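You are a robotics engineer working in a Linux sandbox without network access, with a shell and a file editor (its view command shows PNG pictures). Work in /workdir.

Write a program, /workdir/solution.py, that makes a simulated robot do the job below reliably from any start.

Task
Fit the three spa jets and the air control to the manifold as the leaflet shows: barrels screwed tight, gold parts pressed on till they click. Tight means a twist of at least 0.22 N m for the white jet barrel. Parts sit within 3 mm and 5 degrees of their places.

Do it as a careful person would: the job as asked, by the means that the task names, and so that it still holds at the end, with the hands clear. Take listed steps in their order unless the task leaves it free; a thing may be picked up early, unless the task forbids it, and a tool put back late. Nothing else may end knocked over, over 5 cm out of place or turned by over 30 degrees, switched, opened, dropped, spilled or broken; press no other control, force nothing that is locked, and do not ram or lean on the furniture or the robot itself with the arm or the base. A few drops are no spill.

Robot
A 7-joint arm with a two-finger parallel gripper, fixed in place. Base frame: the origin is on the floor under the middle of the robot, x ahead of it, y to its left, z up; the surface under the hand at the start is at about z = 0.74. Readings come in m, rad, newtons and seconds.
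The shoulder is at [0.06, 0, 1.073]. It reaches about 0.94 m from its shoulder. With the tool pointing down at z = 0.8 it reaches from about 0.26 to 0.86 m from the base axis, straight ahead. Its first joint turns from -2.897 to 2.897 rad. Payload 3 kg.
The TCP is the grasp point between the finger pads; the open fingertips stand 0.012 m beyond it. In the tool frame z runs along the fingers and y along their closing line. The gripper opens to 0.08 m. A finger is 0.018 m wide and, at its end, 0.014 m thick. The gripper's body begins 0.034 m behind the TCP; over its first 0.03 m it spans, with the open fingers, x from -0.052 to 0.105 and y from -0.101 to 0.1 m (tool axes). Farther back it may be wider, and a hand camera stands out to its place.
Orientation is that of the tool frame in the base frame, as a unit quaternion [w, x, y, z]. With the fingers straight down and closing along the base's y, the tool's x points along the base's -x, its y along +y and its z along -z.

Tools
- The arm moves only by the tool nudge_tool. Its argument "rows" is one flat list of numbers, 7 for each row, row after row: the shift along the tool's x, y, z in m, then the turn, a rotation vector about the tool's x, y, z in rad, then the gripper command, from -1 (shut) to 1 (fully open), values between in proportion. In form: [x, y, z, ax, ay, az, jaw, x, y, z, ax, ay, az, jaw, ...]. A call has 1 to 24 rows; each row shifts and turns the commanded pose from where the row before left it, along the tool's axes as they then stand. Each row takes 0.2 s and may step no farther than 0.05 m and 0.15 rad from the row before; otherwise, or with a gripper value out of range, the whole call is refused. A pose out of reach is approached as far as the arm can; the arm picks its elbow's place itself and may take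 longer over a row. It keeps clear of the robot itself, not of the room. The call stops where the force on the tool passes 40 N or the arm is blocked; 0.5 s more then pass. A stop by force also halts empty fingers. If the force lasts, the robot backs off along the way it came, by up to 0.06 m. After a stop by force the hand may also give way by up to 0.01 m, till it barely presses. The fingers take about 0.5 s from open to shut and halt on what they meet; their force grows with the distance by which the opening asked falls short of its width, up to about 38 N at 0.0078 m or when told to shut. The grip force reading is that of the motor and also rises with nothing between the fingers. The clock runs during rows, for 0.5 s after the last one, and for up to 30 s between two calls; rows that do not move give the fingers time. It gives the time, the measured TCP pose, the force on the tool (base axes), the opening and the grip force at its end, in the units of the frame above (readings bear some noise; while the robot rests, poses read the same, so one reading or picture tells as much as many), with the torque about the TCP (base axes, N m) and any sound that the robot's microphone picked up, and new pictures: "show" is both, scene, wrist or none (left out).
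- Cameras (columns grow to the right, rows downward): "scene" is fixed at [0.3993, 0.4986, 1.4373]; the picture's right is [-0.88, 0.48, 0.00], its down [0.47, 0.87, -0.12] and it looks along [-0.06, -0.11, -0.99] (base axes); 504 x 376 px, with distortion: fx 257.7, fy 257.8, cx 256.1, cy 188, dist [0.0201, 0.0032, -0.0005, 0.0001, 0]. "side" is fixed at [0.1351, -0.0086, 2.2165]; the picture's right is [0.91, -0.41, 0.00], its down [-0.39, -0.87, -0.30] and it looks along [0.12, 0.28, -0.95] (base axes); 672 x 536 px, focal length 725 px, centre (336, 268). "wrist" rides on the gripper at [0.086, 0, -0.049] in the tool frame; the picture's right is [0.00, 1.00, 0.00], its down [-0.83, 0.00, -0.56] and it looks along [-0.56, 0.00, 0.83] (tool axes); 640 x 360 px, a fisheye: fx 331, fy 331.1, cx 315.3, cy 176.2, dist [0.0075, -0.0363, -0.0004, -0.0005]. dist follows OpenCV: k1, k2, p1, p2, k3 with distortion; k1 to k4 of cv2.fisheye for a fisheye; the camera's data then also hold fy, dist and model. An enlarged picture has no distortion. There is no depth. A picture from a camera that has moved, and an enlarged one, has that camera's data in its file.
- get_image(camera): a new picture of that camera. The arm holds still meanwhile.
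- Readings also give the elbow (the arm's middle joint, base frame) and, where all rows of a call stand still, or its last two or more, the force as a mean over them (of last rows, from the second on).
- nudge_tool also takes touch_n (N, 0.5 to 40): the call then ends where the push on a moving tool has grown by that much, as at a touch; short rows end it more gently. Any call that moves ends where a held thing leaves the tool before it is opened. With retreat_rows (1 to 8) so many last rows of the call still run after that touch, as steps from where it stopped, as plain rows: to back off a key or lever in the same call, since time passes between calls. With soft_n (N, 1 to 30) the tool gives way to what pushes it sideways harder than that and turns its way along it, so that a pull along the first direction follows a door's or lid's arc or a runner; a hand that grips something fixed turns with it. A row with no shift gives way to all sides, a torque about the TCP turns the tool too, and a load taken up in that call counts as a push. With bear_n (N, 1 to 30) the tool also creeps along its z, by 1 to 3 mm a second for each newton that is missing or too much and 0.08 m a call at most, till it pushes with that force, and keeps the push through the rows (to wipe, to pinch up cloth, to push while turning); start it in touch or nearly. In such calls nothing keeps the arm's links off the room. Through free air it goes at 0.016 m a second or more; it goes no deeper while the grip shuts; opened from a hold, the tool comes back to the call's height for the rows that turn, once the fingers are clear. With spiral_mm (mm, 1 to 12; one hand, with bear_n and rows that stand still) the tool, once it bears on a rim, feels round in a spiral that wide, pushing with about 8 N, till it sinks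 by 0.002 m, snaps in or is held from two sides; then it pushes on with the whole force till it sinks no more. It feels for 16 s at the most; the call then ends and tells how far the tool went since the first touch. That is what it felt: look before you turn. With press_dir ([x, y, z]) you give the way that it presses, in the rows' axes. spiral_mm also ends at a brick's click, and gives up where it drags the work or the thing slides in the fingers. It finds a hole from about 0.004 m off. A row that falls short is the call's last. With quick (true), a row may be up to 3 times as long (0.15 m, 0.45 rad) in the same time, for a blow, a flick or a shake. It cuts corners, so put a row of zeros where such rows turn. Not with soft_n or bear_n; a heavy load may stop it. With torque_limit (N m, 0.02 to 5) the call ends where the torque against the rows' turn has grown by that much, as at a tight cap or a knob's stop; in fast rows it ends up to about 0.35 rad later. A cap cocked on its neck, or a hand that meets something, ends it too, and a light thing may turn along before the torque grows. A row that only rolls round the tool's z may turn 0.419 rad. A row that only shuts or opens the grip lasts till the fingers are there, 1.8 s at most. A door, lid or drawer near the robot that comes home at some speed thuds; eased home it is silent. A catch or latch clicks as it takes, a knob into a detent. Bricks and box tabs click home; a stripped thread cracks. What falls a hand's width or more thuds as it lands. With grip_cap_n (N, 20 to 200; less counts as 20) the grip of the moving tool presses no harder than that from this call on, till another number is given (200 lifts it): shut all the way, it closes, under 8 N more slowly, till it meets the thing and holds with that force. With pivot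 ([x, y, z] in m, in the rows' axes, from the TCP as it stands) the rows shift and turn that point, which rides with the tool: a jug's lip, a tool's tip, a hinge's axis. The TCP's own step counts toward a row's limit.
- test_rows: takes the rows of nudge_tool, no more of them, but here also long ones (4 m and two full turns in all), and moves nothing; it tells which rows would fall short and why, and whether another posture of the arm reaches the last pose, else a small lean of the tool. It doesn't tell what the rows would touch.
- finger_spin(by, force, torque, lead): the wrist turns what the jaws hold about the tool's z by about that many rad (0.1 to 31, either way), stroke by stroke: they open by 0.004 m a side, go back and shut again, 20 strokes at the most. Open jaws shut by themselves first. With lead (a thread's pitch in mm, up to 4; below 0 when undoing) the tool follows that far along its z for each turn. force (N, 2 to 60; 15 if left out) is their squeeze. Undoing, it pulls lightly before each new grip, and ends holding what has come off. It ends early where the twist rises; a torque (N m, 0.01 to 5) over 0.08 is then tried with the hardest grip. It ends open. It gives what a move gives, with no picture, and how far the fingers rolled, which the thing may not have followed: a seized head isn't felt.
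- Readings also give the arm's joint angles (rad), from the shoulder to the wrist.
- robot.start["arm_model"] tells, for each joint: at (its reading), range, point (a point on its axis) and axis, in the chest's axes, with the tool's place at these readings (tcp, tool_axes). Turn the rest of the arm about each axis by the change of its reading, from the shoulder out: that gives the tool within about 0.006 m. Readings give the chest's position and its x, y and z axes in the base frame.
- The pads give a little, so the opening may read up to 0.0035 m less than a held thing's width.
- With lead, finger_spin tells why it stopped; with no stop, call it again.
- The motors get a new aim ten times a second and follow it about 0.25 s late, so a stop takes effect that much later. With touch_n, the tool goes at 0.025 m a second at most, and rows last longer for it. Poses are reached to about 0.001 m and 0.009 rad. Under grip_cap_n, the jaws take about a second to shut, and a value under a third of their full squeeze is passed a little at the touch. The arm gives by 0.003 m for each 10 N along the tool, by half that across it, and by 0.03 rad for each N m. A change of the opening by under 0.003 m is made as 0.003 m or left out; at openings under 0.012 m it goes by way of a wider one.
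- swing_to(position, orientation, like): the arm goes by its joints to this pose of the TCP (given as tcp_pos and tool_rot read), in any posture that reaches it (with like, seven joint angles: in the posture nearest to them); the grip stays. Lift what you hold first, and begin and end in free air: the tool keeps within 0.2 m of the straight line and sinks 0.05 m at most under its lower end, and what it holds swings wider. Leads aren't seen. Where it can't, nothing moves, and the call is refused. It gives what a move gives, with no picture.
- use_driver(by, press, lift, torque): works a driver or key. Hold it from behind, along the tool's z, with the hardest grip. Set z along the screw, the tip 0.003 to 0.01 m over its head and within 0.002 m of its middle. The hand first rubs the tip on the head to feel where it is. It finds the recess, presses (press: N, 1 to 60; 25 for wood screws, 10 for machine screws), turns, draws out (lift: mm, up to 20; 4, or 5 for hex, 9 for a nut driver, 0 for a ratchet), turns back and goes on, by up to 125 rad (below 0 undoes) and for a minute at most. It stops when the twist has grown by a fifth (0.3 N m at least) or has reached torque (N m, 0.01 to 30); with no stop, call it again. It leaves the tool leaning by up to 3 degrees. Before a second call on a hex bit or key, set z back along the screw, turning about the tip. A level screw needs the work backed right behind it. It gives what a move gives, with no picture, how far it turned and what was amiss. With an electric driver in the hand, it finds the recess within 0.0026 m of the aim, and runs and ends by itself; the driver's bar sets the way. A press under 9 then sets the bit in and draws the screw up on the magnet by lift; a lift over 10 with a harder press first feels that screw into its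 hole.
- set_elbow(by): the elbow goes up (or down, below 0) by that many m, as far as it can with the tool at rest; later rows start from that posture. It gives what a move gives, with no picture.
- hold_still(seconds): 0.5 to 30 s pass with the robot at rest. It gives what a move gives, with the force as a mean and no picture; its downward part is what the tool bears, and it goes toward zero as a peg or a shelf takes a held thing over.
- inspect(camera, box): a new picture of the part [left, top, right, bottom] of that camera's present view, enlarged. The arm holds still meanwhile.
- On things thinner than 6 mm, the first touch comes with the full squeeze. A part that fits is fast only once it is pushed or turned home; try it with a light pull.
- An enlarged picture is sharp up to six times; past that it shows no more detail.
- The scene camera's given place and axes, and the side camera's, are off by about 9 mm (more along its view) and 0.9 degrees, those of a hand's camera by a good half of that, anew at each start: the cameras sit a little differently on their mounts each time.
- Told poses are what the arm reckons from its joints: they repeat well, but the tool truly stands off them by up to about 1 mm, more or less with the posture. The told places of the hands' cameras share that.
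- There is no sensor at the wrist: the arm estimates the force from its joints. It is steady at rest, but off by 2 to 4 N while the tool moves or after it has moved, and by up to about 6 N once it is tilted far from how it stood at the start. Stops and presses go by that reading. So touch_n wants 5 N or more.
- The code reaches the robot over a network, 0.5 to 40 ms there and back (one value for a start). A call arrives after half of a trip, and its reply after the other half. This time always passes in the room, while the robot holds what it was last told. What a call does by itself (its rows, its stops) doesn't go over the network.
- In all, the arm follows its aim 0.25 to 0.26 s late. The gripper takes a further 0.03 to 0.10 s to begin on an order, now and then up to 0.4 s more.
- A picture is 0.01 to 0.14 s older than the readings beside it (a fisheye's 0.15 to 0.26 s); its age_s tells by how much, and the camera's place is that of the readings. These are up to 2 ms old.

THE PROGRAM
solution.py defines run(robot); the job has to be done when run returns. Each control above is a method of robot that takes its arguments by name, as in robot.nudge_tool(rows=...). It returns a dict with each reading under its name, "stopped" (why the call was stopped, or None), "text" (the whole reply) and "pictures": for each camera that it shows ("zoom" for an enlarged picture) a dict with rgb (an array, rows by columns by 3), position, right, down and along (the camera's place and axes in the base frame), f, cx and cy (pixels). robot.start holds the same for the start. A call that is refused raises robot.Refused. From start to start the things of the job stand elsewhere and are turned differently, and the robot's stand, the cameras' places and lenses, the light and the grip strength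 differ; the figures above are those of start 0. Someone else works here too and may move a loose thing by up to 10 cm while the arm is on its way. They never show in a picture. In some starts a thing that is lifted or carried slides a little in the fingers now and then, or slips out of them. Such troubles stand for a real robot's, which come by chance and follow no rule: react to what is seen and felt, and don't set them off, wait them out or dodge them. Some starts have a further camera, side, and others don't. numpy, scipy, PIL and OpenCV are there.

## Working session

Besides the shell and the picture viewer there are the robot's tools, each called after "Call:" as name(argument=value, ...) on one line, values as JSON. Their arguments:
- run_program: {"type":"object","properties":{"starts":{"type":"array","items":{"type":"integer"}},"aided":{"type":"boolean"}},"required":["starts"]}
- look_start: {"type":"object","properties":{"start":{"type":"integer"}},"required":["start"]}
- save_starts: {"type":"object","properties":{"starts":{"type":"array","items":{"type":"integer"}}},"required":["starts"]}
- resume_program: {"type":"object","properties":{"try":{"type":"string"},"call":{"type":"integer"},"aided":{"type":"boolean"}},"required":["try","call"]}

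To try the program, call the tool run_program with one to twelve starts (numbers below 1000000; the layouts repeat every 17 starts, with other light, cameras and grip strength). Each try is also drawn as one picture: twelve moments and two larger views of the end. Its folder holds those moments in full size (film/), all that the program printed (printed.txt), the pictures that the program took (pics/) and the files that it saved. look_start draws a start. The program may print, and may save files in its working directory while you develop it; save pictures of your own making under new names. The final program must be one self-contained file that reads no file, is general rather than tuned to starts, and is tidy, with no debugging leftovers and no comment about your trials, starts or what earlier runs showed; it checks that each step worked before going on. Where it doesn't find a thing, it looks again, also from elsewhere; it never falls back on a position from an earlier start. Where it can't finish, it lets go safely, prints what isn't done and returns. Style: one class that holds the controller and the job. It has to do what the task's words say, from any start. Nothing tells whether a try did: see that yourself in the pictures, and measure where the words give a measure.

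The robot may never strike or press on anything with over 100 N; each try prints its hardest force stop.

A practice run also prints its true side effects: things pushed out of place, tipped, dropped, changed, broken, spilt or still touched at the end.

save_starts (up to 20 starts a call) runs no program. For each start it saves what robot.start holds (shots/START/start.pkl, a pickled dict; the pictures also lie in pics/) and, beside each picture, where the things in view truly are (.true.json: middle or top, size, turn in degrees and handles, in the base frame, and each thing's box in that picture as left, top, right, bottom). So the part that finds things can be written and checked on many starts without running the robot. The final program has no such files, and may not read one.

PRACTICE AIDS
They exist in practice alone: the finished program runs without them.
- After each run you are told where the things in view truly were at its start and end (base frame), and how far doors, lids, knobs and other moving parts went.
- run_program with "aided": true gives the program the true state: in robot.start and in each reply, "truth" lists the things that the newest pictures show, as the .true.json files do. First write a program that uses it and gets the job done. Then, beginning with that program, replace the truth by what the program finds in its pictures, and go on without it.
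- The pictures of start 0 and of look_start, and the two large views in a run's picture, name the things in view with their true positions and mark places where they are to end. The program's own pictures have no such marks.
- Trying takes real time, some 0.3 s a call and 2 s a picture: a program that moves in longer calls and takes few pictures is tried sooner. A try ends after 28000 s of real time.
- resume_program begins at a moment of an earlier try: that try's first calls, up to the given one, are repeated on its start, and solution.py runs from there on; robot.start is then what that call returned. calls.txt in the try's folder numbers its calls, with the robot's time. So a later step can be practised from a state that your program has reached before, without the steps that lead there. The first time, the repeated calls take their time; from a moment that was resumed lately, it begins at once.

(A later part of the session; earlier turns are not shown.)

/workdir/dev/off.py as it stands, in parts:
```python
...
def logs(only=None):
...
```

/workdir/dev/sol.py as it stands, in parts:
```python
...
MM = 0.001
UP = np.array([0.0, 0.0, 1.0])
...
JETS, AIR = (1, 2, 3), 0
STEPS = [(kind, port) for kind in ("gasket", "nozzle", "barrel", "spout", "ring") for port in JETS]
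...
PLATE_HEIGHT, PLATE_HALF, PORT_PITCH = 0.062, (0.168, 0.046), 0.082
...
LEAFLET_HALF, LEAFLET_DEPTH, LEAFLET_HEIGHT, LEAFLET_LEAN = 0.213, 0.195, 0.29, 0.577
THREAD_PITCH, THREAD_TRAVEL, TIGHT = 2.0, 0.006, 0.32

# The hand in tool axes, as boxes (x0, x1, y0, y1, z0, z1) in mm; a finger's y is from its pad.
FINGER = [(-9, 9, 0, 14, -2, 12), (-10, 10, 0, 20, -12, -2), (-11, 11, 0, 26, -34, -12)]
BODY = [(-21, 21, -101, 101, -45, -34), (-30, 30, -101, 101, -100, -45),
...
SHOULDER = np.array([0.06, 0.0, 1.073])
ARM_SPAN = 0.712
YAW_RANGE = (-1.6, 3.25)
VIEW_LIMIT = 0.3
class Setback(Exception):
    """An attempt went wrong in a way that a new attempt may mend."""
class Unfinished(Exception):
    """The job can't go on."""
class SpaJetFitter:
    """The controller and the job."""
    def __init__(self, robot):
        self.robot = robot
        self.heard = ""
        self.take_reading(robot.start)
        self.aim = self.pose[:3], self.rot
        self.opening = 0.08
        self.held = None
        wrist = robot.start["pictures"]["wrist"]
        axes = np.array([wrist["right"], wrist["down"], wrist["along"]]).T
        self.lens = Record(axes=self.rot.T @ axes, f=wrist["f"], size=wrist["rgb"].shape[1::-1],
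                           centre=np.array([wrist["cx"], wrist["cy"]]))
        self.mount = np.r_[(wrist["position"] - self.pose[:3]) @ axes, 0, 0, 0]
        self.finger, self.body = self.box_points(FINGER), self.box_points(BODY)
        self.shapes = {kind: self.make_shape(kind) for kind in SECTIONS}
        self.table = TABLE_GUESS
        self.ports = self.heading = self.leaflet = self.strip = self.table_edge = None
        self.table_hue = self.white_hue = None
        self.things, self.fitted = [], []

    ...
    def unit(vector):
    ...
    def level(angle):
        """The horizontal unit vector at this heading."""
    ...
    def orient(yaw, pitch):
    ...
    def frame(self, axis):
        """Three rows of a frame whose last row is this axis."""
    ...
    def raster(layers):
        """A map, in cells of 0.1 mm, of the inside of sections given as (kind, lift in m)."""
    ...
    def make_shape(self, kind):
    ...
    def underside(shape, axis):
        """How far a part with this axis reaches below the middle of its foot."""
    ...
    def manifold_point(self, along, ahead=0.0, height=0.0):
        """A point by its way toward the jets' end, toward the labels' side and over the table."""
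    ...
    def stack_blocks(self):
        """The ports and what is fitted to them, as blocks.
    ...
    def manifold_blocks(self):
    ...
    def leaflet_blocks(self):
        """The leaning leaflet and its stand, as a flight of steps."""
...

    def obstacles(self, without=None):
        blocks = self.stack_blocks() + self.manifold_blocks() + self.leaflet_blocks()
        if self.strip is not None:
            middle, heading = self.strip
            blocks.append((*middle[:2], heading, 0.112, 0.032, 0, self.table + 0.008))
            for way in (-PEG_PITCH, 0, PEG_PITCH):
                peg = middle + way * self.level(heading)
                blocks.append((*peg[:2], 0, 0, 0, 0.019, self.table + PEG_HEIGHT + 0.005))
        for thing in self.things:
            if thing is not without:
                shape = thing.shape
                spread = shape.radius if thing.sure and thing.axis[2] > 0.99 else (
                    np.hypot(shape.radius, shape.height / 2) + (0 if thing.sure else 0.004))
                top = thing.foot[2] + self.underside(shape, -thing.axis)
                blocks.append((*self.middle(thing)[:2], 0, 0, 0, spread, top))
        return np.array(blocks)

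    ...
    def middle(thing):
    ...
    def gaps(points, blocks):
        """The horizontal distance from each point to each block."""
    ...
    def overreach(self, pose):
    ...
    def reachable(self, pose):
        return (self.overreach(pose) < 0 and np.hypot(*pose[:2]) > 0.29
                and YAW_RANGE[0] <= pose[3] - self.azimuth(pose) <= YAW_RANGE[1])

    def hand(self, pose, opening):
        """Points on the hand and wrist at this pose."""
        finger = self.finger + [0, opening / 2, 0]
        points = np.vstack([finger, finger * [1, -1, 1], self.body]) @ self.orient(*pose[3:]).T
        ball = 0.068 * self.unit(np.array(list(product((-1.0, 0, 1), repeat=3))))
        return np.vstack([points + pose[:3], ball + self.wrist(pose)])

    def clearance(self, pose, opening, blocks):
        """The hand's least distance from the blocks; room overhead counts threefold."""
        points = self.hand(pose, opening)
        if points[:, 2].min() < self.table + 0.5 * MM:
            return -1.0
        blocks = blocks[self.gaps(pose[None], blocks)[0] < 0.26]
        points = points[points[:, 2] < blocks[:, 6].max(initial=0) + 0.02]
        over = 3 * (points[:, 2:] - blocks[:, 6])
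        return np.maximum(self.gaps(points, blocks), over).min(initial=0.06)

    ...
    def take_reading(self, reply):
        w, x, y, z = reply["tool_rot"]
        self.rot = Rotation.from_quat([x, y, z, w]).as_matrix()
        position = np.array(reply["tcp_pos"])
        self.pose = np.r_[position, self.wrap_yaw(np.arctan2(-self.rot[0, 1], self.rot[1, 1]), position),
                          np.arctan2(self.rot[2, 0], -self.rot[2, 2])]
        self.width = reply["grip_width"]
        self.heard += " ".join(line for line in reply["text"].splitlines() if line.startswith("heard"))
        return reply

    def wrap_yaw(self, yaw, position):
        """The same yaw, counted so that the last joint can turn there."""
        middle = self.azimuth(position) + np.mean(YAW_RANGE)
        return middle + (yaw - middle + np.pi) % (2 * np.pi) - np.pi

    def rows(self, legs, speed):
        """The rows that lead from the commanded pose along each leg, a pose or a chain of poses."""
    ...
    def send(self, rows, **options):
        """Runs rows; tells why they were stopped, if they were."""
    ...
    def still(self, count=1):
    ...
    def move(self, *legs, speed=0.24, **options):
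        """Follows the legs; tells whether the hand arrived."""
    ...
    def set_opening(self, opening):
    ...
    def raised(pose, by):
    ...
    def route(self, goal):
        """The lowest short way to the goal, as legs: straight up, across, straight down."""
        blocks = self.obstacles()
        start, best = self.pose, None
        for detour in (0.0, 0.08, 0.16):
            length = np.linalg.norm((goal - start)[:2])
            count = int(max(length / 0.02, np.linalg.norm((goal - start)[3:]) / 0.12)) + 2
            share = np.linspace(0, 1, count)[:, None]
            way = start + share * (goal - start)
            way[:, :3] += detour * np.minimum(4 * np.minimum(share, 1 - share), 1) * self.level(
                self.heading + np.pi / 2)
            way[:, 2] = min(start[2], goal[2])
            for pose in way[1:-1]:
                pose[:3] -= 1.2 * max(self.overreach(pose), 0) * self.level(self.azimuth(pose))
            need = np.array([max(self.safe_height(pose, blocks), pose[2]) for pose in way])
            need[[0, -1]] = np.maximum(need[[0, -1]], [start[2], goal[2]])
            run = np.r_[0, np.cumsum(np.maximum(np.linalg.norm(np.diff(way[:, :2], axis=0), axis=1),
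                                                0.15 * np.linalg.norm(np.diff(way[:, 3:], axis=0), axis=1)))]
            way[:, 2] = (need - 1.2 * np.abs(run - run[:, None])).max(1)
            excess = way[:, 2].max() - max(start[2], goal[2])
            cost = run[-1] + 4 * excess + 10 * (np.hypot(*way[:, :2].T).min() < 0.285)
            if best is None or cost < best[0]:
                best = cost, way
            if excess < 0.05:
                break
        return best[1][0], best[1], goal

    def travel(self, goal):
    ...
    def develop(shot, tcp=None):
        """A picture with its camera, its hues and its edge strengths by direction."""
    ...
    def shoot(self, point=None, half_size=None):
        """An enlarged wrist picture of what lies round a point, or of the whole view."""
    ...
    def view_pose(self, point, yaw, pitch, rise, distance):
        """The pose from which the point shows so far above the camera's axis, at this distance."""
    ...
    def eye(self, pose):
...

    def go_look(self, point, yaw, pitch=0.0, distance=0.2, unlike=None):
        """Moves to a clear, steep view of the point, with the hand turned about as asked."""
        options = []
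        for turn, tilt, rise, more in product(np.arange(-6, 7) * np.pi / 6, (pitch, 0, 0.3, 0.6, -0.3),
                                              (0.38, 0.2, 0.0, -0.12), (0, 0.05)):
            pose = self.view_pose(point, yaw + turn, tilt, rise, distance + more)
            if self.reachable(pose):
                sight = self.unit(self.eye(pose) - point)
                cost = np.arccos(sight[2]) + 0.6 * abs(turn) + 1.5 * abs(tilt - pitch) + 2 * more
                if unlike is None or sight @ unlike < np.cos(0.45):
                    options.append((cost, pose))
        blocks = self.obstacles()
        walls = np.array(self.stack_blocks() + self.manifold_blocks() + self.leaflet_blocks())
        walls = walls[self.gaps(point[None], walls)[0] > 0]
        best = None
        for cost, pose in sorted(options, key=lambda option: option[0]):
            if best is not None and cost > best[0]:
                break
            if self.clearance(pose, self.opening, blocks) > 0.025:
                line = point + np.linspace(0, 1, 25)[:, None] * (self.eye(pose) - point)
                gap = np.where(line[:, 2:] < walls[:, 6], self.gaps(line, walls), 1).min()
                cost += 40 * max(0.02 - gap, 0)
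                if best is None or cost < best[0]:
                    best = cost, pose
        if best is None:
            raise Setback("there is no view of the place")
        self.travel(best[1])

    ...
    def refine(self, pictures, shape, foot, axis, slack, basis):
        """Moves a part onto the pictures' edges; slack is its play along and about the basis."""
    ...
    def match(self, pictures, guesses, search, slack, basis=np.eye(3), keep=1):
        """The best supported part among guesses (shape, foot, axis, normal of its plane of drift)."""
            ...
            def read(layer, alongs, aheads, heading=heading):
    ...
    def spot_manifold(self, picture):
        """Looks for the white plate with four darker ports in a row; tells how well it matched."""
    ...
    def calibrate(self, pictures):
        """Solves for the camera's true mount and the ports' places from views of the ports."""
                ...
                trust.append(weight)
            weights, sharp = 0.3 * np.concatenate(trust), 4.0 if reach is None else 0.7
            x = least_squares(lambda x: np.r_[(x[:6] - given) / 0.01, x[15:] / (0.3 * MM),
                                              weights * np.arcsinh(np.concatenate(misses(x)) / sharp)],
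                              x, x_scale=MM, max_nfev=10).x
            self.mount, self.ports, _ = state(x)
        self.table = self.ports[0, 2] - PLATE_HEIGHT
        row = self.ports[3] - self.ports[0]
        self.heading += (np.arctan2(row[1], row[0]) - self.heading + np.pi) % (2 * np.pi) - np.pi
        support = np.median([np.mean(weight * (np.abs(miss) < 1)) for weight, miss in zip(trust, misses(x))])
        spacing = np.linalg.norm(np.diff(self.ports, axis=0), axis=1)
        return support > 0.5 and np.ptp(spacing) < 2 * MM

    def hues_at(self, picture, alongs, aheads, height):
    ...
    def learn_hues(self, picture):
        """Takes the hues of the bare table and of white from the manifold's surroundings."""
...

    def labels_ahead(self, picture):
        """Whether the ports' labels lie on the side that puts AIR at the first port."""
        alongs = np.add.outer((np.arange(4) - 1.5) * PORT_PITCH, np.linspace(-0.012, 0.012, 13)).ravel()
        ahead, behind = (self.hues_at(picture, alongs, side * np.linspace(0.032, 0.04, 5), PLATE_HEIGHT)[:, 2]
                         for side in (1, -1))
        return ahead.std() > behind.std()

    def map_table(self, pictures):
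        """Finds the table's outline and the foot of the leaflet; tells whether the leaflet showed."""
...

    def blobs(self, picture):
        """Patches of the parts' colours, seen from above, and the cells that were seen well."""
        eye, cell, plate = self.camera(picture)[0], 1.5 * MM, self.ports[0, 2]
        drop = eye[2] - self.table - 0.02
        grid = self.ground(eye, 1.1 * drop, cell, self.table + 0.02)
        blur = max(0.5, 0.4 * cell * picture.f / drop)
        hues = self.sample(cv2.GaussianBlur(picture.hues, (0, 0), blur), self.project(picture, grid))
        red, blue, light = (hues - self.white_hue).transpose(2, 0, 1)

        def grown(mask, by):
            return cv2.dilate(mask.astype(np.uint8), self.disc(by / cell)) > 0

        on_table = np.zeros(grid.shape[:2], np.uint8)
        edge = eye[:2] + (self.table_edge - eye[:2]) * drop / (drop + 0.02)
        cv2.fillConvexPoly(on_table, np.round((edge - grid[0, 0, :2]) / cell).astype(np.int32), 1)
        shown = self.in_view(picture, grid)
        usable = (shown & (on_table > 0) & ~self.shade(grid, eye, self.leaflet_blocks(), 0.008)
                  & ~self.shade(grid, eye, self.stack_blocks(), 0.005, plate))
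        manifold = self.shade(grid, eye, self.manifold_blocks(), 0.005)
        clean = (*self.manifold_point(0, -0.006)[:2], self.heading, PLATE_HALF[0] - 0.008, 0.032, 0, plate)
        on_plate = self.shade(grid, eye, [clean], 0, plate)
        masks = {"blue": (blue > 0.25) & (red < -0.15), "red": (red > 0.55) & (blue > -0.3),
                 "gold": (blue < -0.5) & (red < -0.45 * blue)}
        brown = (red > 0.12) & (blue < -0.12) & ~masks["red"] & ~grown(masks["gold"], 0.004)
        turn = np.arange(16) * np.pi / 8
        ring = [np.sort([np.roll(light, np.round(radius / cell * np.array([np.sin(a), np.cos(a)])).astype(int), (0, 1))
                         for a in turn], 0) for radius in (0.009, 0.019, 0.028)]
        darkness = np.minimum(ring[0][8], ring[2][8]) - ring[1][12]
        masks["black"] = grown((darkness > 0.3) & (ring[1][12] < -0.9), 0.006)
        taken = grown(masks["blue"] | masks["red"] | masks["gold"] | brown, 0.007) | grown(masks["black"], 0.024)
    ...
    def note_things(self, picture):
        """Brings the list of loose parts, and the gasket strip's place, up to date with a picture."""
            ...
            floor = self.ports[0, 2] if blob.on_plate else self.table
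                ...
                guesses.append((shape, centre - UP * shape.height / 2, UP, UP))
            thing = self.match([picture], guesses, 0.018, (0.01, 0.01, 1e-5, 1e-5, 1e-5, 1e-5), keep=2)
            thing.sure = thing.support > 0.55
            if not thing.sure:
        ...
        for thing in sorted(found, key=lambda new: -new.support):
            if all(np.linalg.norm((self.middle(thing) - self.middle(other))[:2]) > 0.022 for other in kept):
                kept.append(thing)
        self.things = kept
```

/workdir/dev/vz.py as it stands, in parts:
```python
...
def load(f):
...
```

```bash
cd /workdir; python3 - <<'EOF'
s=open('dev/sol.py').read()
def rep(a,b,n=1):
    global s
    assert s.count(a)==n,(a,s.count(a))
    s=s.replace(a,b)
rep('''        self.ports = self.heading = self.leaflet = self.strip = self.table_edge = None
''','''        self.heading = 0.0
        self.ports = self.leaflet = self.strip = self.table_edge = self.lost = None
''')
rep('''    def obstacles(self, without=None):
        blocks = self''','''    def obstacles(self, without=None):
        """All that the hand must keep off; until the table is mapped, all below the leaflet's top."""
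        if self.table_edge is None:
            return np.array([(0, 0, 0, 2, 2, 0, self.table + LEAFLET_HEIGHT)])
        blocks = self''')
rep('''            for pose in way[1:-1]:
                pose[:3] -= 1.2 * max(self.overreach(pose), 0) * self.level(self.azimuth(pose))
''','''            way[1:-1] = np.array([self.within_reach(pose) for pose in way])[1:-1]
''')
rep('''            cost = run[-1] + 4 * excess + 10 * (np.hypot(*way[:, :2].T).min() < 0.285)
''','''            cost = run[-1] + 4 * excess
''')
rep('''        return (self.overreach(pose) < 0 and np.hypot(*pose[:2]) > 0.29
                and YAW_RANGE[0] <= pose[3] - self.azimuth(pose) <= YAW_RANGE[1])
''','''        return (self.overreach(pose) < 0 and np.hypot(*pose[:2]) > NEAREST
                and YAW_RANGE[0] <= pose[3] - self.azimuth(pose) <= YAW_RANGE[1])

    def within_reach(self, pose):
        """The pose, drawn in or pushed out as far as the arm needs."""
        outward = max(NEAREST + 0.01 - np.hypot(*pose[:2]), 0) - 1.2 * max(self.overreach(pose), 0)
        return pose + np.r_[outward * self.level(self.azimuth(pose)), 0, 0]
''')
rep('''ARM_SPAN = 0.712
''','''ARM_SPAN, NEAREST = 0.712, 0.29
''')
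rep('''        blocks = self.obstacles()
        walls = np.array(self.stack_blocks() + self.manifold_blocks() + self.leaflet_blocks())
        walls = walls[self.gaps(point[None], walls)[0] > 0]
        best = None
        for cost, pose in sorted(options, key=lambda option: option[0]):
            if best is not None and cost > best[0]:
                break
            if self.clearance(pose, self.opening, blocks) > 0.025:
                line = point + np.linspace(0, 1, 25)[:, None] * (self.eye(pose) - point)
                gap = np.where(line[:, 2:] < walls[:, 6], self.gaps(line, walls), 1).min()
                cost += 40 * max(0.02 - gap, 0)
                if best is None or cost < best[0]:
                    best = cost, pose
        if best is None:
            raise Setback("there is no view of the place")
        self.travel(best[1])
''','''        blocks = self.obstacles()

        def penalty(pose):
            roomy = self.clearance(pose, self.opening, blocks) > 0.025
            return 40 * self.screening(point, pose, blocks) if roomy else np.inf

        pose = self.cheapest(options, penalty)
        if pose is None:
            raise Setback("there is no view of the place")
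        self.travel(pose)
''')
rep('''    def go_look(self''','''    def screening(self, point, pose, blocks):
        """How far the blocks reach into a beam of sight from the camera at this pose to the point."""
        blocks = blocks[self.gaps(point[None], blocks)[0] > 0]
        line = point + np.linspace(0, 1, 25)[:, None] * (self.eye(pose) - point)
        return 0.02 - np.where(line[:, 2:] < blocks[:, 6], self.gaps(line, blocks), 1).min(initial=0.02)

    @staticmethod
    def cheapest(options, penalty):
        """Of options (cost, choice), the choice whose cost and penalty add up to the least."""
        best, least = None, np.inf
        for cost, choice in sorted(options, key=lambda option: option[0]):
            if cost >= least:
                break
            total = cost + penalty(choice)
            if total < least:
                best, least = choice, total
        return best

    def go_look(self''')
rep('''        red, blue, light = (hues - self.white_hue).transpose(2, 0, 1)

        def grown''','''        red, blue, light = (hues - self.white_hue).transpose(2, 0, 1)

        def grown''')
rep('''        masks = {"blue": (blue > 0.25) & (red < -0.15), "red": (red > 0.55) & (blue > -0.3),
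                 "gold": (blue < -0.5) & (red < -0.45 * blue)}
''','''        masks = self.tints(hues)
''')
rep('''    def blobs(self, picture):''','''    def tints(self, hues):
        """Which of these hues are of which colour."""
        red, blue, light = np.moveaxis(hues - self.white_hue, -1, 0)
        return {"blue": (blue > 0.25) & (red < -0.15), "red": (red > 0.55) & (blue > -0.3),
                "gold": (blue < -0.5) & (red < -0.45 * blue), "black": light < -0.9}

    def blobs(self, picture):''')
rep('''            if all(np.linalg.norm((self.middle(thing) - self.middle(other))[:2]) > 0.022 for other in kept):
''','''            if all(np.linalg.norm((self.middle(thing) - self.middle(other))[:2])
                   > max(0.022, other.sure * (other.shape.radius + 0.007)) for other in kept):
''')
rep('''THREAD_PITCH, THREAD_TRAVEL, TIGHT = 2.0, 0.006, 0.32
''','''THREAD_PITCH, THREAD_TRAVEL, TIGHT = 2.0, 0.006, 0.32
GASKET_SQUASH = 0.002
SURE = 0.55
''')
rep('thing.support > 0.55','thing.support > SURE')
s+='''
    # ---------------------------------------------------------------- the survey

    def overview(self, point, yaw):
        """A wide picture from high over a point of the table."""
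        pose = self.within_reach(self.view_pose(np.r_[point[:2], self.table], yaw, 0.36, 0.237, 0.43))
        pose[3] = self.wrap_yaw(yaw, pose)
        self.travel(pose)
        return self.shoot()

    def find_manifold(self):
        """Looks where the fixed cameras suggest, then all round; gives a picture of the manifold."""
        places = []
        for name, shot in self.robot.start["pictures"].items():
            if name != "wrist" and self.spot_manifold(self.develop(shot)) > 0.15:
                places.append((self.manifold_point(0.04), self.heading))
        for azimuth in (0.6, 0.0, -0.6, 1.2, -1.2, 0.3, -0.3, 0.9, -0.9):
            places.append((SHOULDER + 0.52 * self.level(azimuth), azimuth + np.pi / 2))
        for point, yaw in places:
            picture = self.overview(point, yaw)
            rating = self.spot_manifold(picture)
            if rating > 0.15 and np.linalg.norm((self.manifold_point(0.04) - point)[:2]) > 0.05:
                picture = self.overview(self.manifold_point(0.04), self.heading)
                rating = self.spot_manifold(picture)
            if rating > 0.5:
                return picture
        raise Unfinished("the manifold wasn't found")

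    def measure_ports(self, overview):
        """Calibrates the camera on the ports; each port ends placed as seen in the fitting posture."""
        views = [(along, 0, 0, 0.25, 0.15) for along in (np.arange(4) - 1.5) * PORT_PITCH]
        views += [(0.041, -1.57, -0.45, 0, 0.2), (0.041, -3.0, 0, 0.25, 0.15), (-0.041, -3.0, 0.55, 0.05, 0.19)]
        pictures = []
        for along, turn, *attitude in views:
            point = self.manifold_point(along, 0, PLATE_HEIGHT + 0.013)
            pose = self.view_pose(point, self.heading + turn, *attitude)
            if not turn or self.reachable(pose) and self.clearance(pose, self.opening, self.obstacles()) > 0.03:
                self.travel(pose)
                pictures.append(self.shoot(point, 0.48 * attitude[-1]))
        if not self.calibrate([overview] + pictures):
            raise Setback("the ports didn't show clearly")
        for port, picture in zip(self.ports, pictures):
            port[:2] = self.refine([picture], self.shapes["port"], port, UP, UPRIGHT, np.eye(3)).foot[:2]
        return pictures[:4]

    def survey(self):
        self.set_opening(0.0)
        for _ in range(3):
            try:
                pictures = [self.find_manifold()]
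                pictures += [self.overview(self.manifold_point(along), self.heading) for along in (0.38, -0.3)]
                self.learn_hues(pictures[0])
                self.map_table(pictures)
                close_ups = self.measure_ports(pictures[0])
                break
            except Setback as setback:
                print(f"Looking for the manifold again: {setback}.")
        else:
            raise Unfinished("the manifold's ports couldn't be measured")
        self.learn_hues(pictures[0])
        self.map_table(pictures)
        if self.labels_behind(close_ups[1]):
            self.ports = self.ports[::-1]
        for picture in pictures:
            self.note_things(picture)

    def search(self, kind):
        """Looks over the table anew, view by view, till a part that may be of this kind shows."""
        for ahead, along in product((0, 0.14, -0.12), (0.04, -0.22, 0.3, -0.48, 0.56)):
            self.note_things(self.overview(self.manifold_point(along, ahead), self.heading))
            if self.candidates(kind):
                return
        raise Unfinished(f"no {kind} was found")

    # ---------------------------------------------------------------- picking up

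    def candidates(self, kind):
        colour = self.shapes[kind].colour
        return [thing for thing in self.things
                if thing.shape.kind == kind or not thing.sure and thing.shape.colour == colour]

    def grasp_pose(self, thing, yaw, pitch):
        """The pose and the width at which the fingers take a thing, along its axis or across it."""
        shape, along = thing.shape, self.orient(yaw, pitch)[:, 2]
        lean = np.arccos(np.clip(-along @ thing.axis, -1, 1))
        if lean < FITTING_LEAN:
            tip = thing.foot + thing.axis * (shape.grip - 0.012 + 0.009 * np.sin(lean))
            width = shape.width
        else:
            tip, width = thing.foot + thing.axis * shape.waist + 0.008 * along, 2 * shape.radius
        lowest = thing.foot[2] - self.underside(shape, thing.axis)
        floor = self.ports[0, 2] if abs(lowest - self.ports[0, 2]) < 0.004 else self.table
        short = floor + MM + 0.009 * abs(np.sin(pitch)) - tip[2]
        return np.r_[tip - along * (0.012 + max(short, 0) / -along[2]), yaw, pitch], width

    def plan_grasp(self, thing, near):
        """The best clear grasp, with a yaw near the given one if nothing speaks against it."""
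        tilt = np.arccos(np.clip(thing.axis[2], -1, 1))
        if tilt < 0.1:
            yaws, pitches = near + np.arange(-24, 25) * np.pi / 18, (0, 0.12, -0.12, 0.25, -0.25, 0.38)
        else:
            yaws = np.arctan2(thing.axis[1], thing.axis[0]) + np.arange(-2, 3) * np.pi
            pitches = np.arange(-0.5, 1.01, 0.1)
        top = thing.foot[2] + self.underside(thing.shape, -thing.axis)
        options = []
        for yaw, pitch in product(yaws, pitches):
            pose, width = self.grasp_pose(thing, yaw, pitch)
            rot = self.orient(yaw, pitch)
            above = pose - np.r_[rot[:, 2] * (top + 0.03 - pose[2]) / -rot[2, 2], 0, 0]
            if self.reachable(pose) and self.reachable(above):
                needed = self.upright_pitch(thing.axis @ rot)
                left = abs(needed - np.clip(needed, *SETTING_PITCH))
                cost = 0.15 * abs(yaw - near) + 0.7 * abs(pitch) + 2.5 * min(abs(needed), 0.6) + 6 * left
                for play in (0.016, 0.008):
                    grasp = Record(pose=pose, above=above, width=width, opening=min(width + play, 0.08))
                    options.append((cost + 0.3 * (play < 0.01), grasp))
        blocks = self.obstacles(without=thing)

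        def penalty(grasp):
            room = min(self.clearance(pose, grasp.opening, blocks)
                       for pose in np.linspace(grasp.pose, grasp.above, 3))
            return np.inf if room < 0.0025 else (
                100 * max(0.012 - room, 0) + 20 * self.screening(self.middle(thing), grasp.above, blocks))

        return self.cheapest(options, penalty)

    @staticmethod
    def upright_pitch(axis):
        """The pitch that stands a held part upright, given its axis in the tool's frame."""
        return np.arctan2(axis[0], -axis[2])

    def nearest_thing(self, point, colour, within):
        things = [(np.linalg.norm((self.middle(thing) - point)[:2]), n) for n, thing in enumerate(self.things)
                  if thing.shape.colour == colour]
        return self.things[min(things)[1]] if things and min(things)[0] < within else None

    def examine(self, thing):
        """Looks at a thing from close by; gives it as it stands now, with the picture that shows it."""
        grasp = self.plan_grasp(thing, self.heading)
        point = self.middle(thing)
        self.go_look(point, *((self.heading, 0.0) if grasp is None else grasp.pose[3:]))
        self.forget(thing)
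        picture = self.shoot()
        self.note_things(picture)
        found = self.nearest_thing(point, thing.shape.colour, 0.04)
        if found is None:
            raise Setback(f"the {thing.shape.kind} is no longer where it was")
        if not found.sure:
            picture = self.study(found)
        return found, picture

    def forget(self, thing):
        self.things = [other for other in self.things if other is not thing]

    def study(self, thing):
        """Works out from two views what a thing is and how it lies."""
        raise Setback("unsure thing")

    def pick(self, kind, port):
        """Takes a part of this kind so that it can be held upright over the port."""
        for _ in range(8):
            if not self.candidates(kind):
                self.search(kind)
            target = self.ports[port] if self.lost is None else self.lost
            thing, picture = self.examine(min(self.candidates(kind), key=lambda thing: (
                np.linalg.norm(thing.foot - target) + (thing.shape.kind != kind) * 0.5)))
            if thing.shape.kind == kind:
                self.grasp(thing, picture)
                self.lost = None
                if abs(self.upright_pitch(self.held.axis)) < FITTING_LEAN:
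                    return
                self.set_down()
        raise Setback(f"no {kind} could be taken")

    def grasp(self, thing, picture):
        grasp = self.plan_grasp(thing, self.pose[3])
        if grasp is None:
            raise Setback(f"the fingers have no room round the {thing.shape.kind}")
        self.opening = grasp.opening
        self.travel(grasp.above)
        close = self.shoot(self.middle(thing), 0.045)
        seen = self.match([close], [(thing.shape, thing.foot, thing.axis, UP)], 0.006, UPRIGHT)
        if seen.support < 0.35 or np.linalg.norm(seen.foot - thing.foot) > 0.004:
            raise Setback(f"the {thing.shape.kind} is no longer where it was")
        both = self.refine([close, picture], thing.shape, seen.foot, thing.axis,
                           (0.01, 0.01, 0.001, 1e-5, 1e-5, 1e-5), np.eye(3))
        thing.foot = both.foot
        self.take(thing, grasp)

    def take(self, thing, grasp):
        """Goes down on a thing from just above it and shuts the fingers."""
        shape = thing.shape
        pose = self.grasp_pose(thing, *grasp.pose[3:])[0]
        above = grasp.above + pose - grasp.pose
        self.move(above, pose, touch_n=12)
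        if np.linalg.norm(self.pose[:3] - pose[:3]) > 0.002 or not self.move(pose, speed=0.02):
            self.move(above, speed=0.05)
            raise Setback(f"the fingers met something on their way to the {shape.kind}")
        self.set_opening(grasp.width - GASKET_SQUASH if shape.kind == "gasket" else 0)
        if not -0.005 < self.width - grasp.width < 0.0015:
            self.set_opening(grasp.opening)
            self.move(above, speed=0.05)
            raise Setback(f"the fingers missed the {shape.kind}")
        self.forget(thing)
        self.held = Record(shape=shape, foot=(thing.foot - self.pose[:3]) @ self.rot * [1, 0, 1],
                           axis=self.unit(thing.axis @ self.rot * [1, 0, 1]), width=grasp.width)

    def release(self):
        """Opens the fingers just enough and backs out along them."""
        shape, width, self.held = self.held.shape, self.held.width, None
        self.set_opening(width + 0.009)
        self.move(self.pose - np.r_[self.rot[:, 2] * min(shape.height, 0.03), 0, 0], speed=0.06)

    def set_down(self):
        raise Setback("can't set down")

    # ---------------------------------------------------------------- fitting

    def holding_pose(self, foot, yaw):
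        """The pose that holds the part upright with its foot at this point."""
        pitch = self.upright_pitch(self.held.axis)
        return np.r_[foot - self.orient(yaw, pitch) @ self.held.foot, yaw, pitch]

    def check_hold(self):
        """Looks at the part in the fingers and notes how it sits there now."""
        held, shape = self.held, self.held.shape
        centre = self.pose[:3] + self.rot @ self.middle(held)
        picture = self.shoot(centre, 0.045)
        guesses = []
        for turn in (0, -0.12, 0.12, -0.25, 0.25):
            axis = self.rot @ Rotation.from_rotvec([0, turn, 0]).apply(held.axis)
            guesses.append((shape, centre - axis * shape.height / 2, axis, self.rot[:, 0]))
        seen = self.match([picture], guesses, 0.012, (0.002, 0.0005, 0.004, 0.01, 0.1, 1e-5), self.rot, keep=2)
        return seen, picture

    def insert(self, kind, port):
        """Carries the held part to the port and lowers it as far as it goes by itself."""
        shape = self.shapes[kind]
        rest = self.ports[port] + UP * (shape.seat + THREAD_TRAVEL * (kind == "barrel"))
        top = max(block[6] for block in self.stack_blocks() if block[:2] == tuple(self.ports[port, :2]))
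        entry = np.r_[rest[:2], top + 0.008]
        yaw = self.heading
        self.travel(self.holding_pose(entry, yaw))
        self.check_hold()
        hover, goal = self.holding_pose(entry, yaw), self.holding_pose(rest, yaw)
        self.move(hover, speed=0.05)
        self.move(self.raised(goal, -0.0015), touch_n=10)
        if self.pose[2] - goal[2] > 0.003:
            self.send(self.still(4), bear_n=12, spiral_mm=4, press_dir=(-UP @ self.rot).tolist())
            self.aim = self.pose[:3], self.rot
            self.move(np.r_[self.pose[:2], goal[2] - 0.0015, goal[3:]], touch_n=12)
        if self.pose[2] - goal[2] > 0.003:
            raise Setback(f"the {kind} didn't go in")

    def press_home(self, kind):
        for force in (22, 30, 36):
            if "snap" in self.heard or "click" in self.heard:
                return
            self.move(self.raised(self.pose, -0.0003 * force - 0.004), speed=0.015, touch_n=force)
        if "snap" not in self.heard and "click" not in self.heard:
            raise Setback(f"the {kind} didn't click")

    def screw_tight(self, port):
        shape = self.shapes["barrel"]
        self.held = None
        self.set_opening(shape.width + 0.008)
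        self.move(np.r_[self.ports[port] + UP * (shape.seat + THREAD_TRAVEL + shape.grip), self.pose[3], 0], speed=0.04)
        for _ in range(3):
            reply = self.take_reading(self.robot.finger_spin(by=12, force=15, torque=TIGHT, lead=THREAD_PITCH))
            self.aim, self.opening = (self.pose[:3], self.rot), self.width
            if "twist" in (reply["stopped"] or ""):
                break
        self.move(self.raised(self.pose, 0.04), speed=0.06)

    def see_on_port(self, kind, port):
        """Looks at the port from beside and above; gives the part as it shows there."""
        shape = self.make_shape(kind)
        home = self.ports[port] + shape.seat * UP
        below = [("port", 0.0)] + [(other, self.shapes[other].seat) for other, at in self.fitted if at == port]
        shape.solid = self.raster([(kind, 0)] + [(other, seat - shape.seat) for other, seat in below])
        top = max(seat + self.shapes[other].height for other, seat in below + [(kind, shape.seat)])
        self.travel(np.r_[self.ports[port] + UP * (top + 0.04), self.heading, 0])
        picture = self.shoot(home + UP * shape.height / 2, 0.045)
        seen = self.match([picture], [(shape, home, UP, self.level(self.heading))], 0.014,
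                          (0.0007, 0.0007, 0.01, 0.03, 0.03, 1e-5))
        return seen, picture

    def fit(self, kind, port):
        self.pick(kind, port)
        self.heard = ""
        self.insert(kind, port)
        if kind == "barrel":
            self.screw_tight(port)
        else:
            if self.shapes[kind].colour == "gold":
                self.press_home(kind)
            self.release()
        self.see_on_port(kind, port)
        self.fitted.append((kind, port))

    def run(self):
        self.survey()
        for kind, port in STEPS:
            for _ in range(3):
                try:
                    self.fit(kind, port)
                    break
                except Setback as setback:
                    print(f"Trying the {kind} again: {setback}.")
                    if self.held is not None:
                        return
            else:
                return
        self.travel(self.raised(self.pose, 0.15))


def run(robot):
    SpaJetFitter(robot).run()
'''
rep('''SURE = 0.55
''','''SURE = 0.55
UPRIGHT = (0.01, 0.01, 1e-5, 1e-5, 1e-5, 1e-5)
FITTING_LEAN, SETTING_PITCH = 0.42, (-0.5, 0.95)
''')
rep('thing = self.match([picture], guesses, 0.018, (0.01, 0.01, 1e-5, 1e-5, 1e-5, 1e-5), keep=2)','thing = self.match([picture], guesses, 0.018, UPRIGHT, keep=2)')
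rep('''    def labels_ahead(self, picture):
        """Whether the ports' labels lie on the side that puts AIR at the first port."""''','''    def labels_behind(self, picture):
        """Whether the ports' labels face away from the robot, which puts AIR at the other end."""''')
rep("return ahead.std() > behind.std()","return behind.std() > 2 * ahead.std()")
open('dev/sol.py','w').write(s)
EOF
cat > dev/t9.py <<'EOF'
from off import *
cal=pickle.load(open('/workdir/dev/cal.pkl','rb'))
for d,j,pics,truth in logs(sys.argv[1:]):
    j.mount,j.ports=cal[d]; j.table=j.ports[0,2]-PLATE_HEIGHT; r=j.ports[3]-j.ports[0]; j.heading=np.arctan2(r[1],r[0])
    az=j.azimuth(j.ports.mean(0)); j.heading=az+(j.heading-az)%(2*np.pi)
    j.learn_hues(pics[0]); ok=j.map_table(pics[:3])
    for p in pics[:3]: j.note_things(p)
    al=np.add.outer((np.arange(4) - 1.5) * PORT_PITCH, np.linspace(-0.012, 0.012, 13)).ravel()
    st=[j.hues_at(pics[4], al, side * np.linspace(0.032, 0.04, 5), PLATE_HEIGHT)[:, 2].std() for side in (1,-1)]
    line=f'{d[-2:]} n={len(j.things)} lab {st[0]:.3f} {st[1]:.3f} '; t0=time.time()
    for kind,port in STEPS:
        c=[t for t in j.things if t.shape.kind==kind]
        if not c: line+=f' NO-{kind}'; continue
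        t=min(c,key=lambda t:np.linalg.norm(t.foot-j.ports[port]))
        g=j.plan_grasp(t,j.heading)
        if g is None: line+=f' NOGRASP-{kind}{t.foot.round(3).tolist()}'
        else:
            room=j.clearance(g.pose,g.opening,j.obstacles(t))
            if room<0.011 or g.pose[4] or g.opening-g.width<0.01: line+=f' [{kind} room {room*1e3:.0f} p{g.pose[4]:.2f} o{(g.opening-g.width)*1e3:.0f}]'
        j.forget(t)
        if kind=='barrel':
            sh=j.shapes[kind]; bl=np.array(j.leaflet_blocks())
            room=min(j.clearance(np.r_[j.ports[port]+UP*(sh.seat+sh.grip),y,0],0.066,bl) for y in np.arange(0,6.3,0.2))
            if room<0.03: line+=f' spin{room*1e3:.0f}'
        j.fitted.append((kind,port))
    print(line,'%.1fs'%(time.time()-t0))
EOF
cd dev; python3 t9.py
```

```text
17 n=17 lab 0.396 0.043  [ring room 12 p-0.12 o16] 1.6s
18 n=17 lab 0.335 0.035  [barrel room 12 p-0.12 o16] [ring room 23 p0.12 o16] 2.1s
19 n=17 lab 0.398 0.045  [nozzle room 10 p-0.12 o16] [spout room 15 p-0.12 o16] [ring room 14 p-0.25 o16] 3.8s
20 n=17 lab 0.313 0.049  [nozzle room 9 p0.12 o16] [nozzle room 12 p0.12 o16] [nozzle room 48 p-0.12 o16] [ring room 13 p0.12 o16] [ring room 59 p0.12 o16] 3.4s
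21 n=17 lab 0.383 0.052  [gasket room 10 p0.00 o16] [nozzle room 15 p-0.12 o16] [ring room 8 p-0.12 o16] [ring room 11 p-0.12 o16] 3.7s
22 n=17 lab 0.326 0.044  NOGRASP-barrel[0.239, 0.845, 0.74] 1.3s
23 n=16 lab 0.318 0.048  [nozzle room 18 p0.38 o16] NO-nozzle NOGRASP-barrel[0.879, 0.291, 0.74] NOGRASP-spout[0.807, -0.443, 0.74] 1.1s
24 n=17 lab 0.361 0.041  [barrel room 10 p0.00 o16] [barrel room 60 p-0.12 o16] NOGRASP-spout[0.26, -0.359, 0.741] [spout room 10 p0.00 o16] 6.4s
25 n=17 lab 0.296 0.035  1.4s
26 n=17 lab 0.283 0.049  [barrel room 60 p0.38 o16] [ring room 12 p-0.12 o16] 1.7s
27 n=17 lab 0.405 0.049  1.2s
28 n=17 lab 0.364 0.051  [barrel room 13 p-0.12 o16] 1.5s
29 n=17 lab 0.343 0.044  [nozzle room 12 p-0.12 o16] NOGRASP-nozzle[0.356, 0.829, 0.74] [nozzle room 53 p-0.12 o16] [spout room 5 p0.38 o16] [ring room 13 p-0.12 o16] [cap room 9 p0.00 o16] 4.6s
30 n=17 lab 0.388 0.035  [gasket room 11 p0.00 o16] NOGRASP-ring[0.815, 0.362, 0.74] 1.3s
31 n=17 lab 0.377 0.043  [spout room 10 p-0.12 o16] [ring room 9 p0.00 o16] 2.9s
32 n=17 lab 0.342 0.057  [nozzle room 4 p0.00 o16] [spout room 9 p-0.25 o16] [spout room 22 p0.38 o16] [ring room 16 p-0.25 o16] 5.0s
33 n=17 lab 0.343 0.062  [barrel room 60 p-0.12 o16] [spout room 10 p-0.12 o16] 2.1s
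```

```bash
cd /workdir; python3 - <<'EOF'
s=open('dev/sol.py').read()
def rep(a,b,n=1):
    global s
    assert s.count(a)==n,(a,s.count(a))
    s=s.replace(a,b)
rep('YAW_RANGE = (-1.6, 3.25)','YAW_RANGE = 3.25')
rep('and YAW_RANGE[0] <= pose[3] - self.azimuth(pose) <= YAW_RANGE[1])','and abs(pose[3] - self.azimuth(pose)) < YAW_RANGE)')
rep('''        self.pose = np.r_[position, self.wrap_yaw(np.arctan2(-self.rot[0, 1], self.rot[1, 1]), position),
                          np.arctan2(self.rot[2, 0], -self.rot[2, 2])]
''','''        yaw = self.wrap(np.arctan2(-self.rot[0, 1], self.rot[1, 1]),
                        self.azimuth(position) - reply["joint angles"][6])
        self.pose = np.r_[position, yaw, np.arctan2(self.rot[2, 0], -self.rot[2, 2])]
''')
rep('''    def wrap_yaw(self, yaw, position):
        """The same yaw, counted so that the last joint can turn there."""
        middle = self.azimuth(position) + np.mean(YAW_RANGE)
        return middle + (yaw - middle + np.pi) % (2 * np.pi) - np.pi

''','')
rep('''    @staticmethod
    def azimuth(point):''','''    @staticmethod
    def wrap(angle, near):
        """The same angle, counted within half a turn of another."""
        return near + (angle - near + np.pi) % (2 * np.pi) - np.pi

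    @staticmethod
    def azimuth(point):''')
rep('''        pose[3] = self.wrap_yaw(yaw, pose)
''','')
rep('''        self.heading += (np.arctan2(row[1], row[0]) - self.heading + np.pi) % (2 * np.pi) - np.pi
''','''        self.heading = self.wrap(np.arctan2(row[1], row[0]), self.heading)
''')
rep('''        ball = 0.068 * self.unit(np.array(list(product((-1.0, 0, 1), repeat=3))))
        return np.vstack([points + pose[:3], ball + self.wrist(pose)])
''','''        ball = 0.068 * self.unit(np.array(list(product((-1.0, 0, 1), (-1, 0, 1), (-1, 0)))))
        wrist = self.wrist(pose)
        return np.vstack([points + pose[:3]] + [ball + wrist + share * (SHOULDER - wrist)
                                                for share in (0, 0.1, 0.2, 0.3)])
''')
rep('''"""Points on the hand and wrist at this pose."""''','''"""Points on the hand, the wrist and the forearm at this pose."""''')
rep('''        blocks = blocks[self.gaps(pose[None], blocks)[0] < 0.26]
        points = points[points[:, 2] < blocks''','''        blocks = blocks[self.gaps(points[::7], blocks).min(0) < 0.12]
        points = points[points[:, 2] < blocks''')
rep('''        blocks = blocks[self.gaps(pose[None], blocks)[0] < 0.26]
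        tops''','''        blocks = blocks[self.gaps(points[::7], blocks).min(0) < 0.12]
        tops''')
rep('''        if lean < FITTING_LEAN:
''','''        if thing.axis[2] > 0.9:
''')
rep('''            yaws, pitches = near + np.arange(-24, 25) * np.pi / 18, (0, 0.12, -0.12, 0.25, -0.25, 0.38)
''','''            yaws = near + np.arange(-36, 37) * np.pi / 18
            pitches = 0, 0.12, -0.12, 0.25, -0.25, 0.38, -0.38, 0.5, -0.5, 0.62, 0.74, 0.86
''')
rep("cost = 0.15 * abs(yaw - near) + 0.7 * abs(pitch) + 2.5 * min(abs(needed), 0.6) + 6 * left",
    "cost = 0.15 * abs(yaw - near) + 2 * abs(pitch) + 2.5 * min(abs(needed), 0.6) + 6 * left")
rep("100 * max(0.012 - room, 0)","100 * max(0.010 - room, 0)")
open('dev/sol.py','w').write(s)
EOF
cd dev; python3 t9.py
```

```text
17 n=17 lab 0.396 0.043  [ring room 11 p-0.12 o16] 4.8s
18 n=17 lab 0.335 0.035  [barrel room 7 p0.00 o16] [ring room 7 p0.00 o16] [ring room 10 p0.00 o16] 3.8s
19 n=17 lab 0.398 0.045  [nozzle room 10 p-0.12 o16] [spout room 7 p0.00 o16] [ring room 5 p-0.12 o16] 5.6s
20 n=17 lab 0.313 0.049  [nozzle room 9 p0.12 o16] [nozzle room 7 p-0.12 o16] [nozzle room 48 p-0.12 o16] [spout room 10 p0.00 o16] [ring room 7 p0.00 o16] [ring room 59 p0.12 o16] 5.2s
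21 n=17 lab 0.383 0.052  [gasket room 10 p0.00 o16] [gasket room 9 p0.00 o16] [nozzle room 15 p-0.12 o16] [ring room 8 p-0.12 o16] [ring room 11 p-0.12 o16] 6.0s
22 n=17 lab 0.326 0.044  [gasket room 11 p0.00 o16] [barrel room 60 p-0.50 o16] 4.5s
23 n=16 lab 0.318 0.048  [nozzle room 17 p-0.38 o16] NO-nozzle [barrel room 6 p0.74 o16] [spout room 54 p0.50 o16] 3.6s
24 n=17 lab 0.361 0.041  [nozzle room 11 p0.00 o16] [barrel room 10 p0.00 o16] [barrel room 60 p-0.12 o16] [spout room 3 p-0.38 o16] [spout room 10 p0.00 o16] 7.5s
25 n=17 lab 0.296 0.035  [gasket room 11 p0.00 o16] [spout room 10 p0.00 o16] 3.0s
26 n=17 lab 0.283 0.049  [barrel room 42 p-0.38 o16] [ring room 11 p-0.12 o16] 3.6s
27 n=17 lab 0.405 0.049  [nozzle room 10 p0.00 o16] [barrel room 11 p0.00 o16] 3.0s
28 n=17 lab 0.364 0.051  [nozzle room 10 p0.00 o16] [barrel room 11 p-0.12 o16] 3.2s
29 n=17 lab 0.343 0.044  [nozzle room 4 p0.00 o16] [nozzle room 30 p0.62 o16] [nozzle room 53 p-0.12 o16] [spout room 6 p-0.38 o16] [ring room 13 p-0.12 o16] [cap room 9 p0.00 o16] 7.4s
30 n=17 lab 0.388 0.035  [gasket room 11 p0.00 o16] [gasket room 9 p0.00 o16] [ring room 44 p-0.38 o16] 3.0s
31 n=17 lab 0.377 0.043  [gasket room 11 p0.00 o16] [spout room 10 p-0.12 o16] [ring room 9 p0.00 o16] [ring room 11 p0.00 o16] 3.9s
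32 n=17 lab 0.342 0.057  [nozzle room 4 p0.00 o16] [nozzle room 11 p0.00 o16] [spout room 9 p-0.25 o16] [spout room 22 p0.38 o16] [ring room 7 p0.00 o16] 5.3s
33 n=17 lab 0.343 0.062  [gasket room 11 p0.00 o16] [nozzle room 10 p0.00 o16] [barrel room 60 p-0.12 o16] [spout room 10 p-0.12 o16] 3.4s
```

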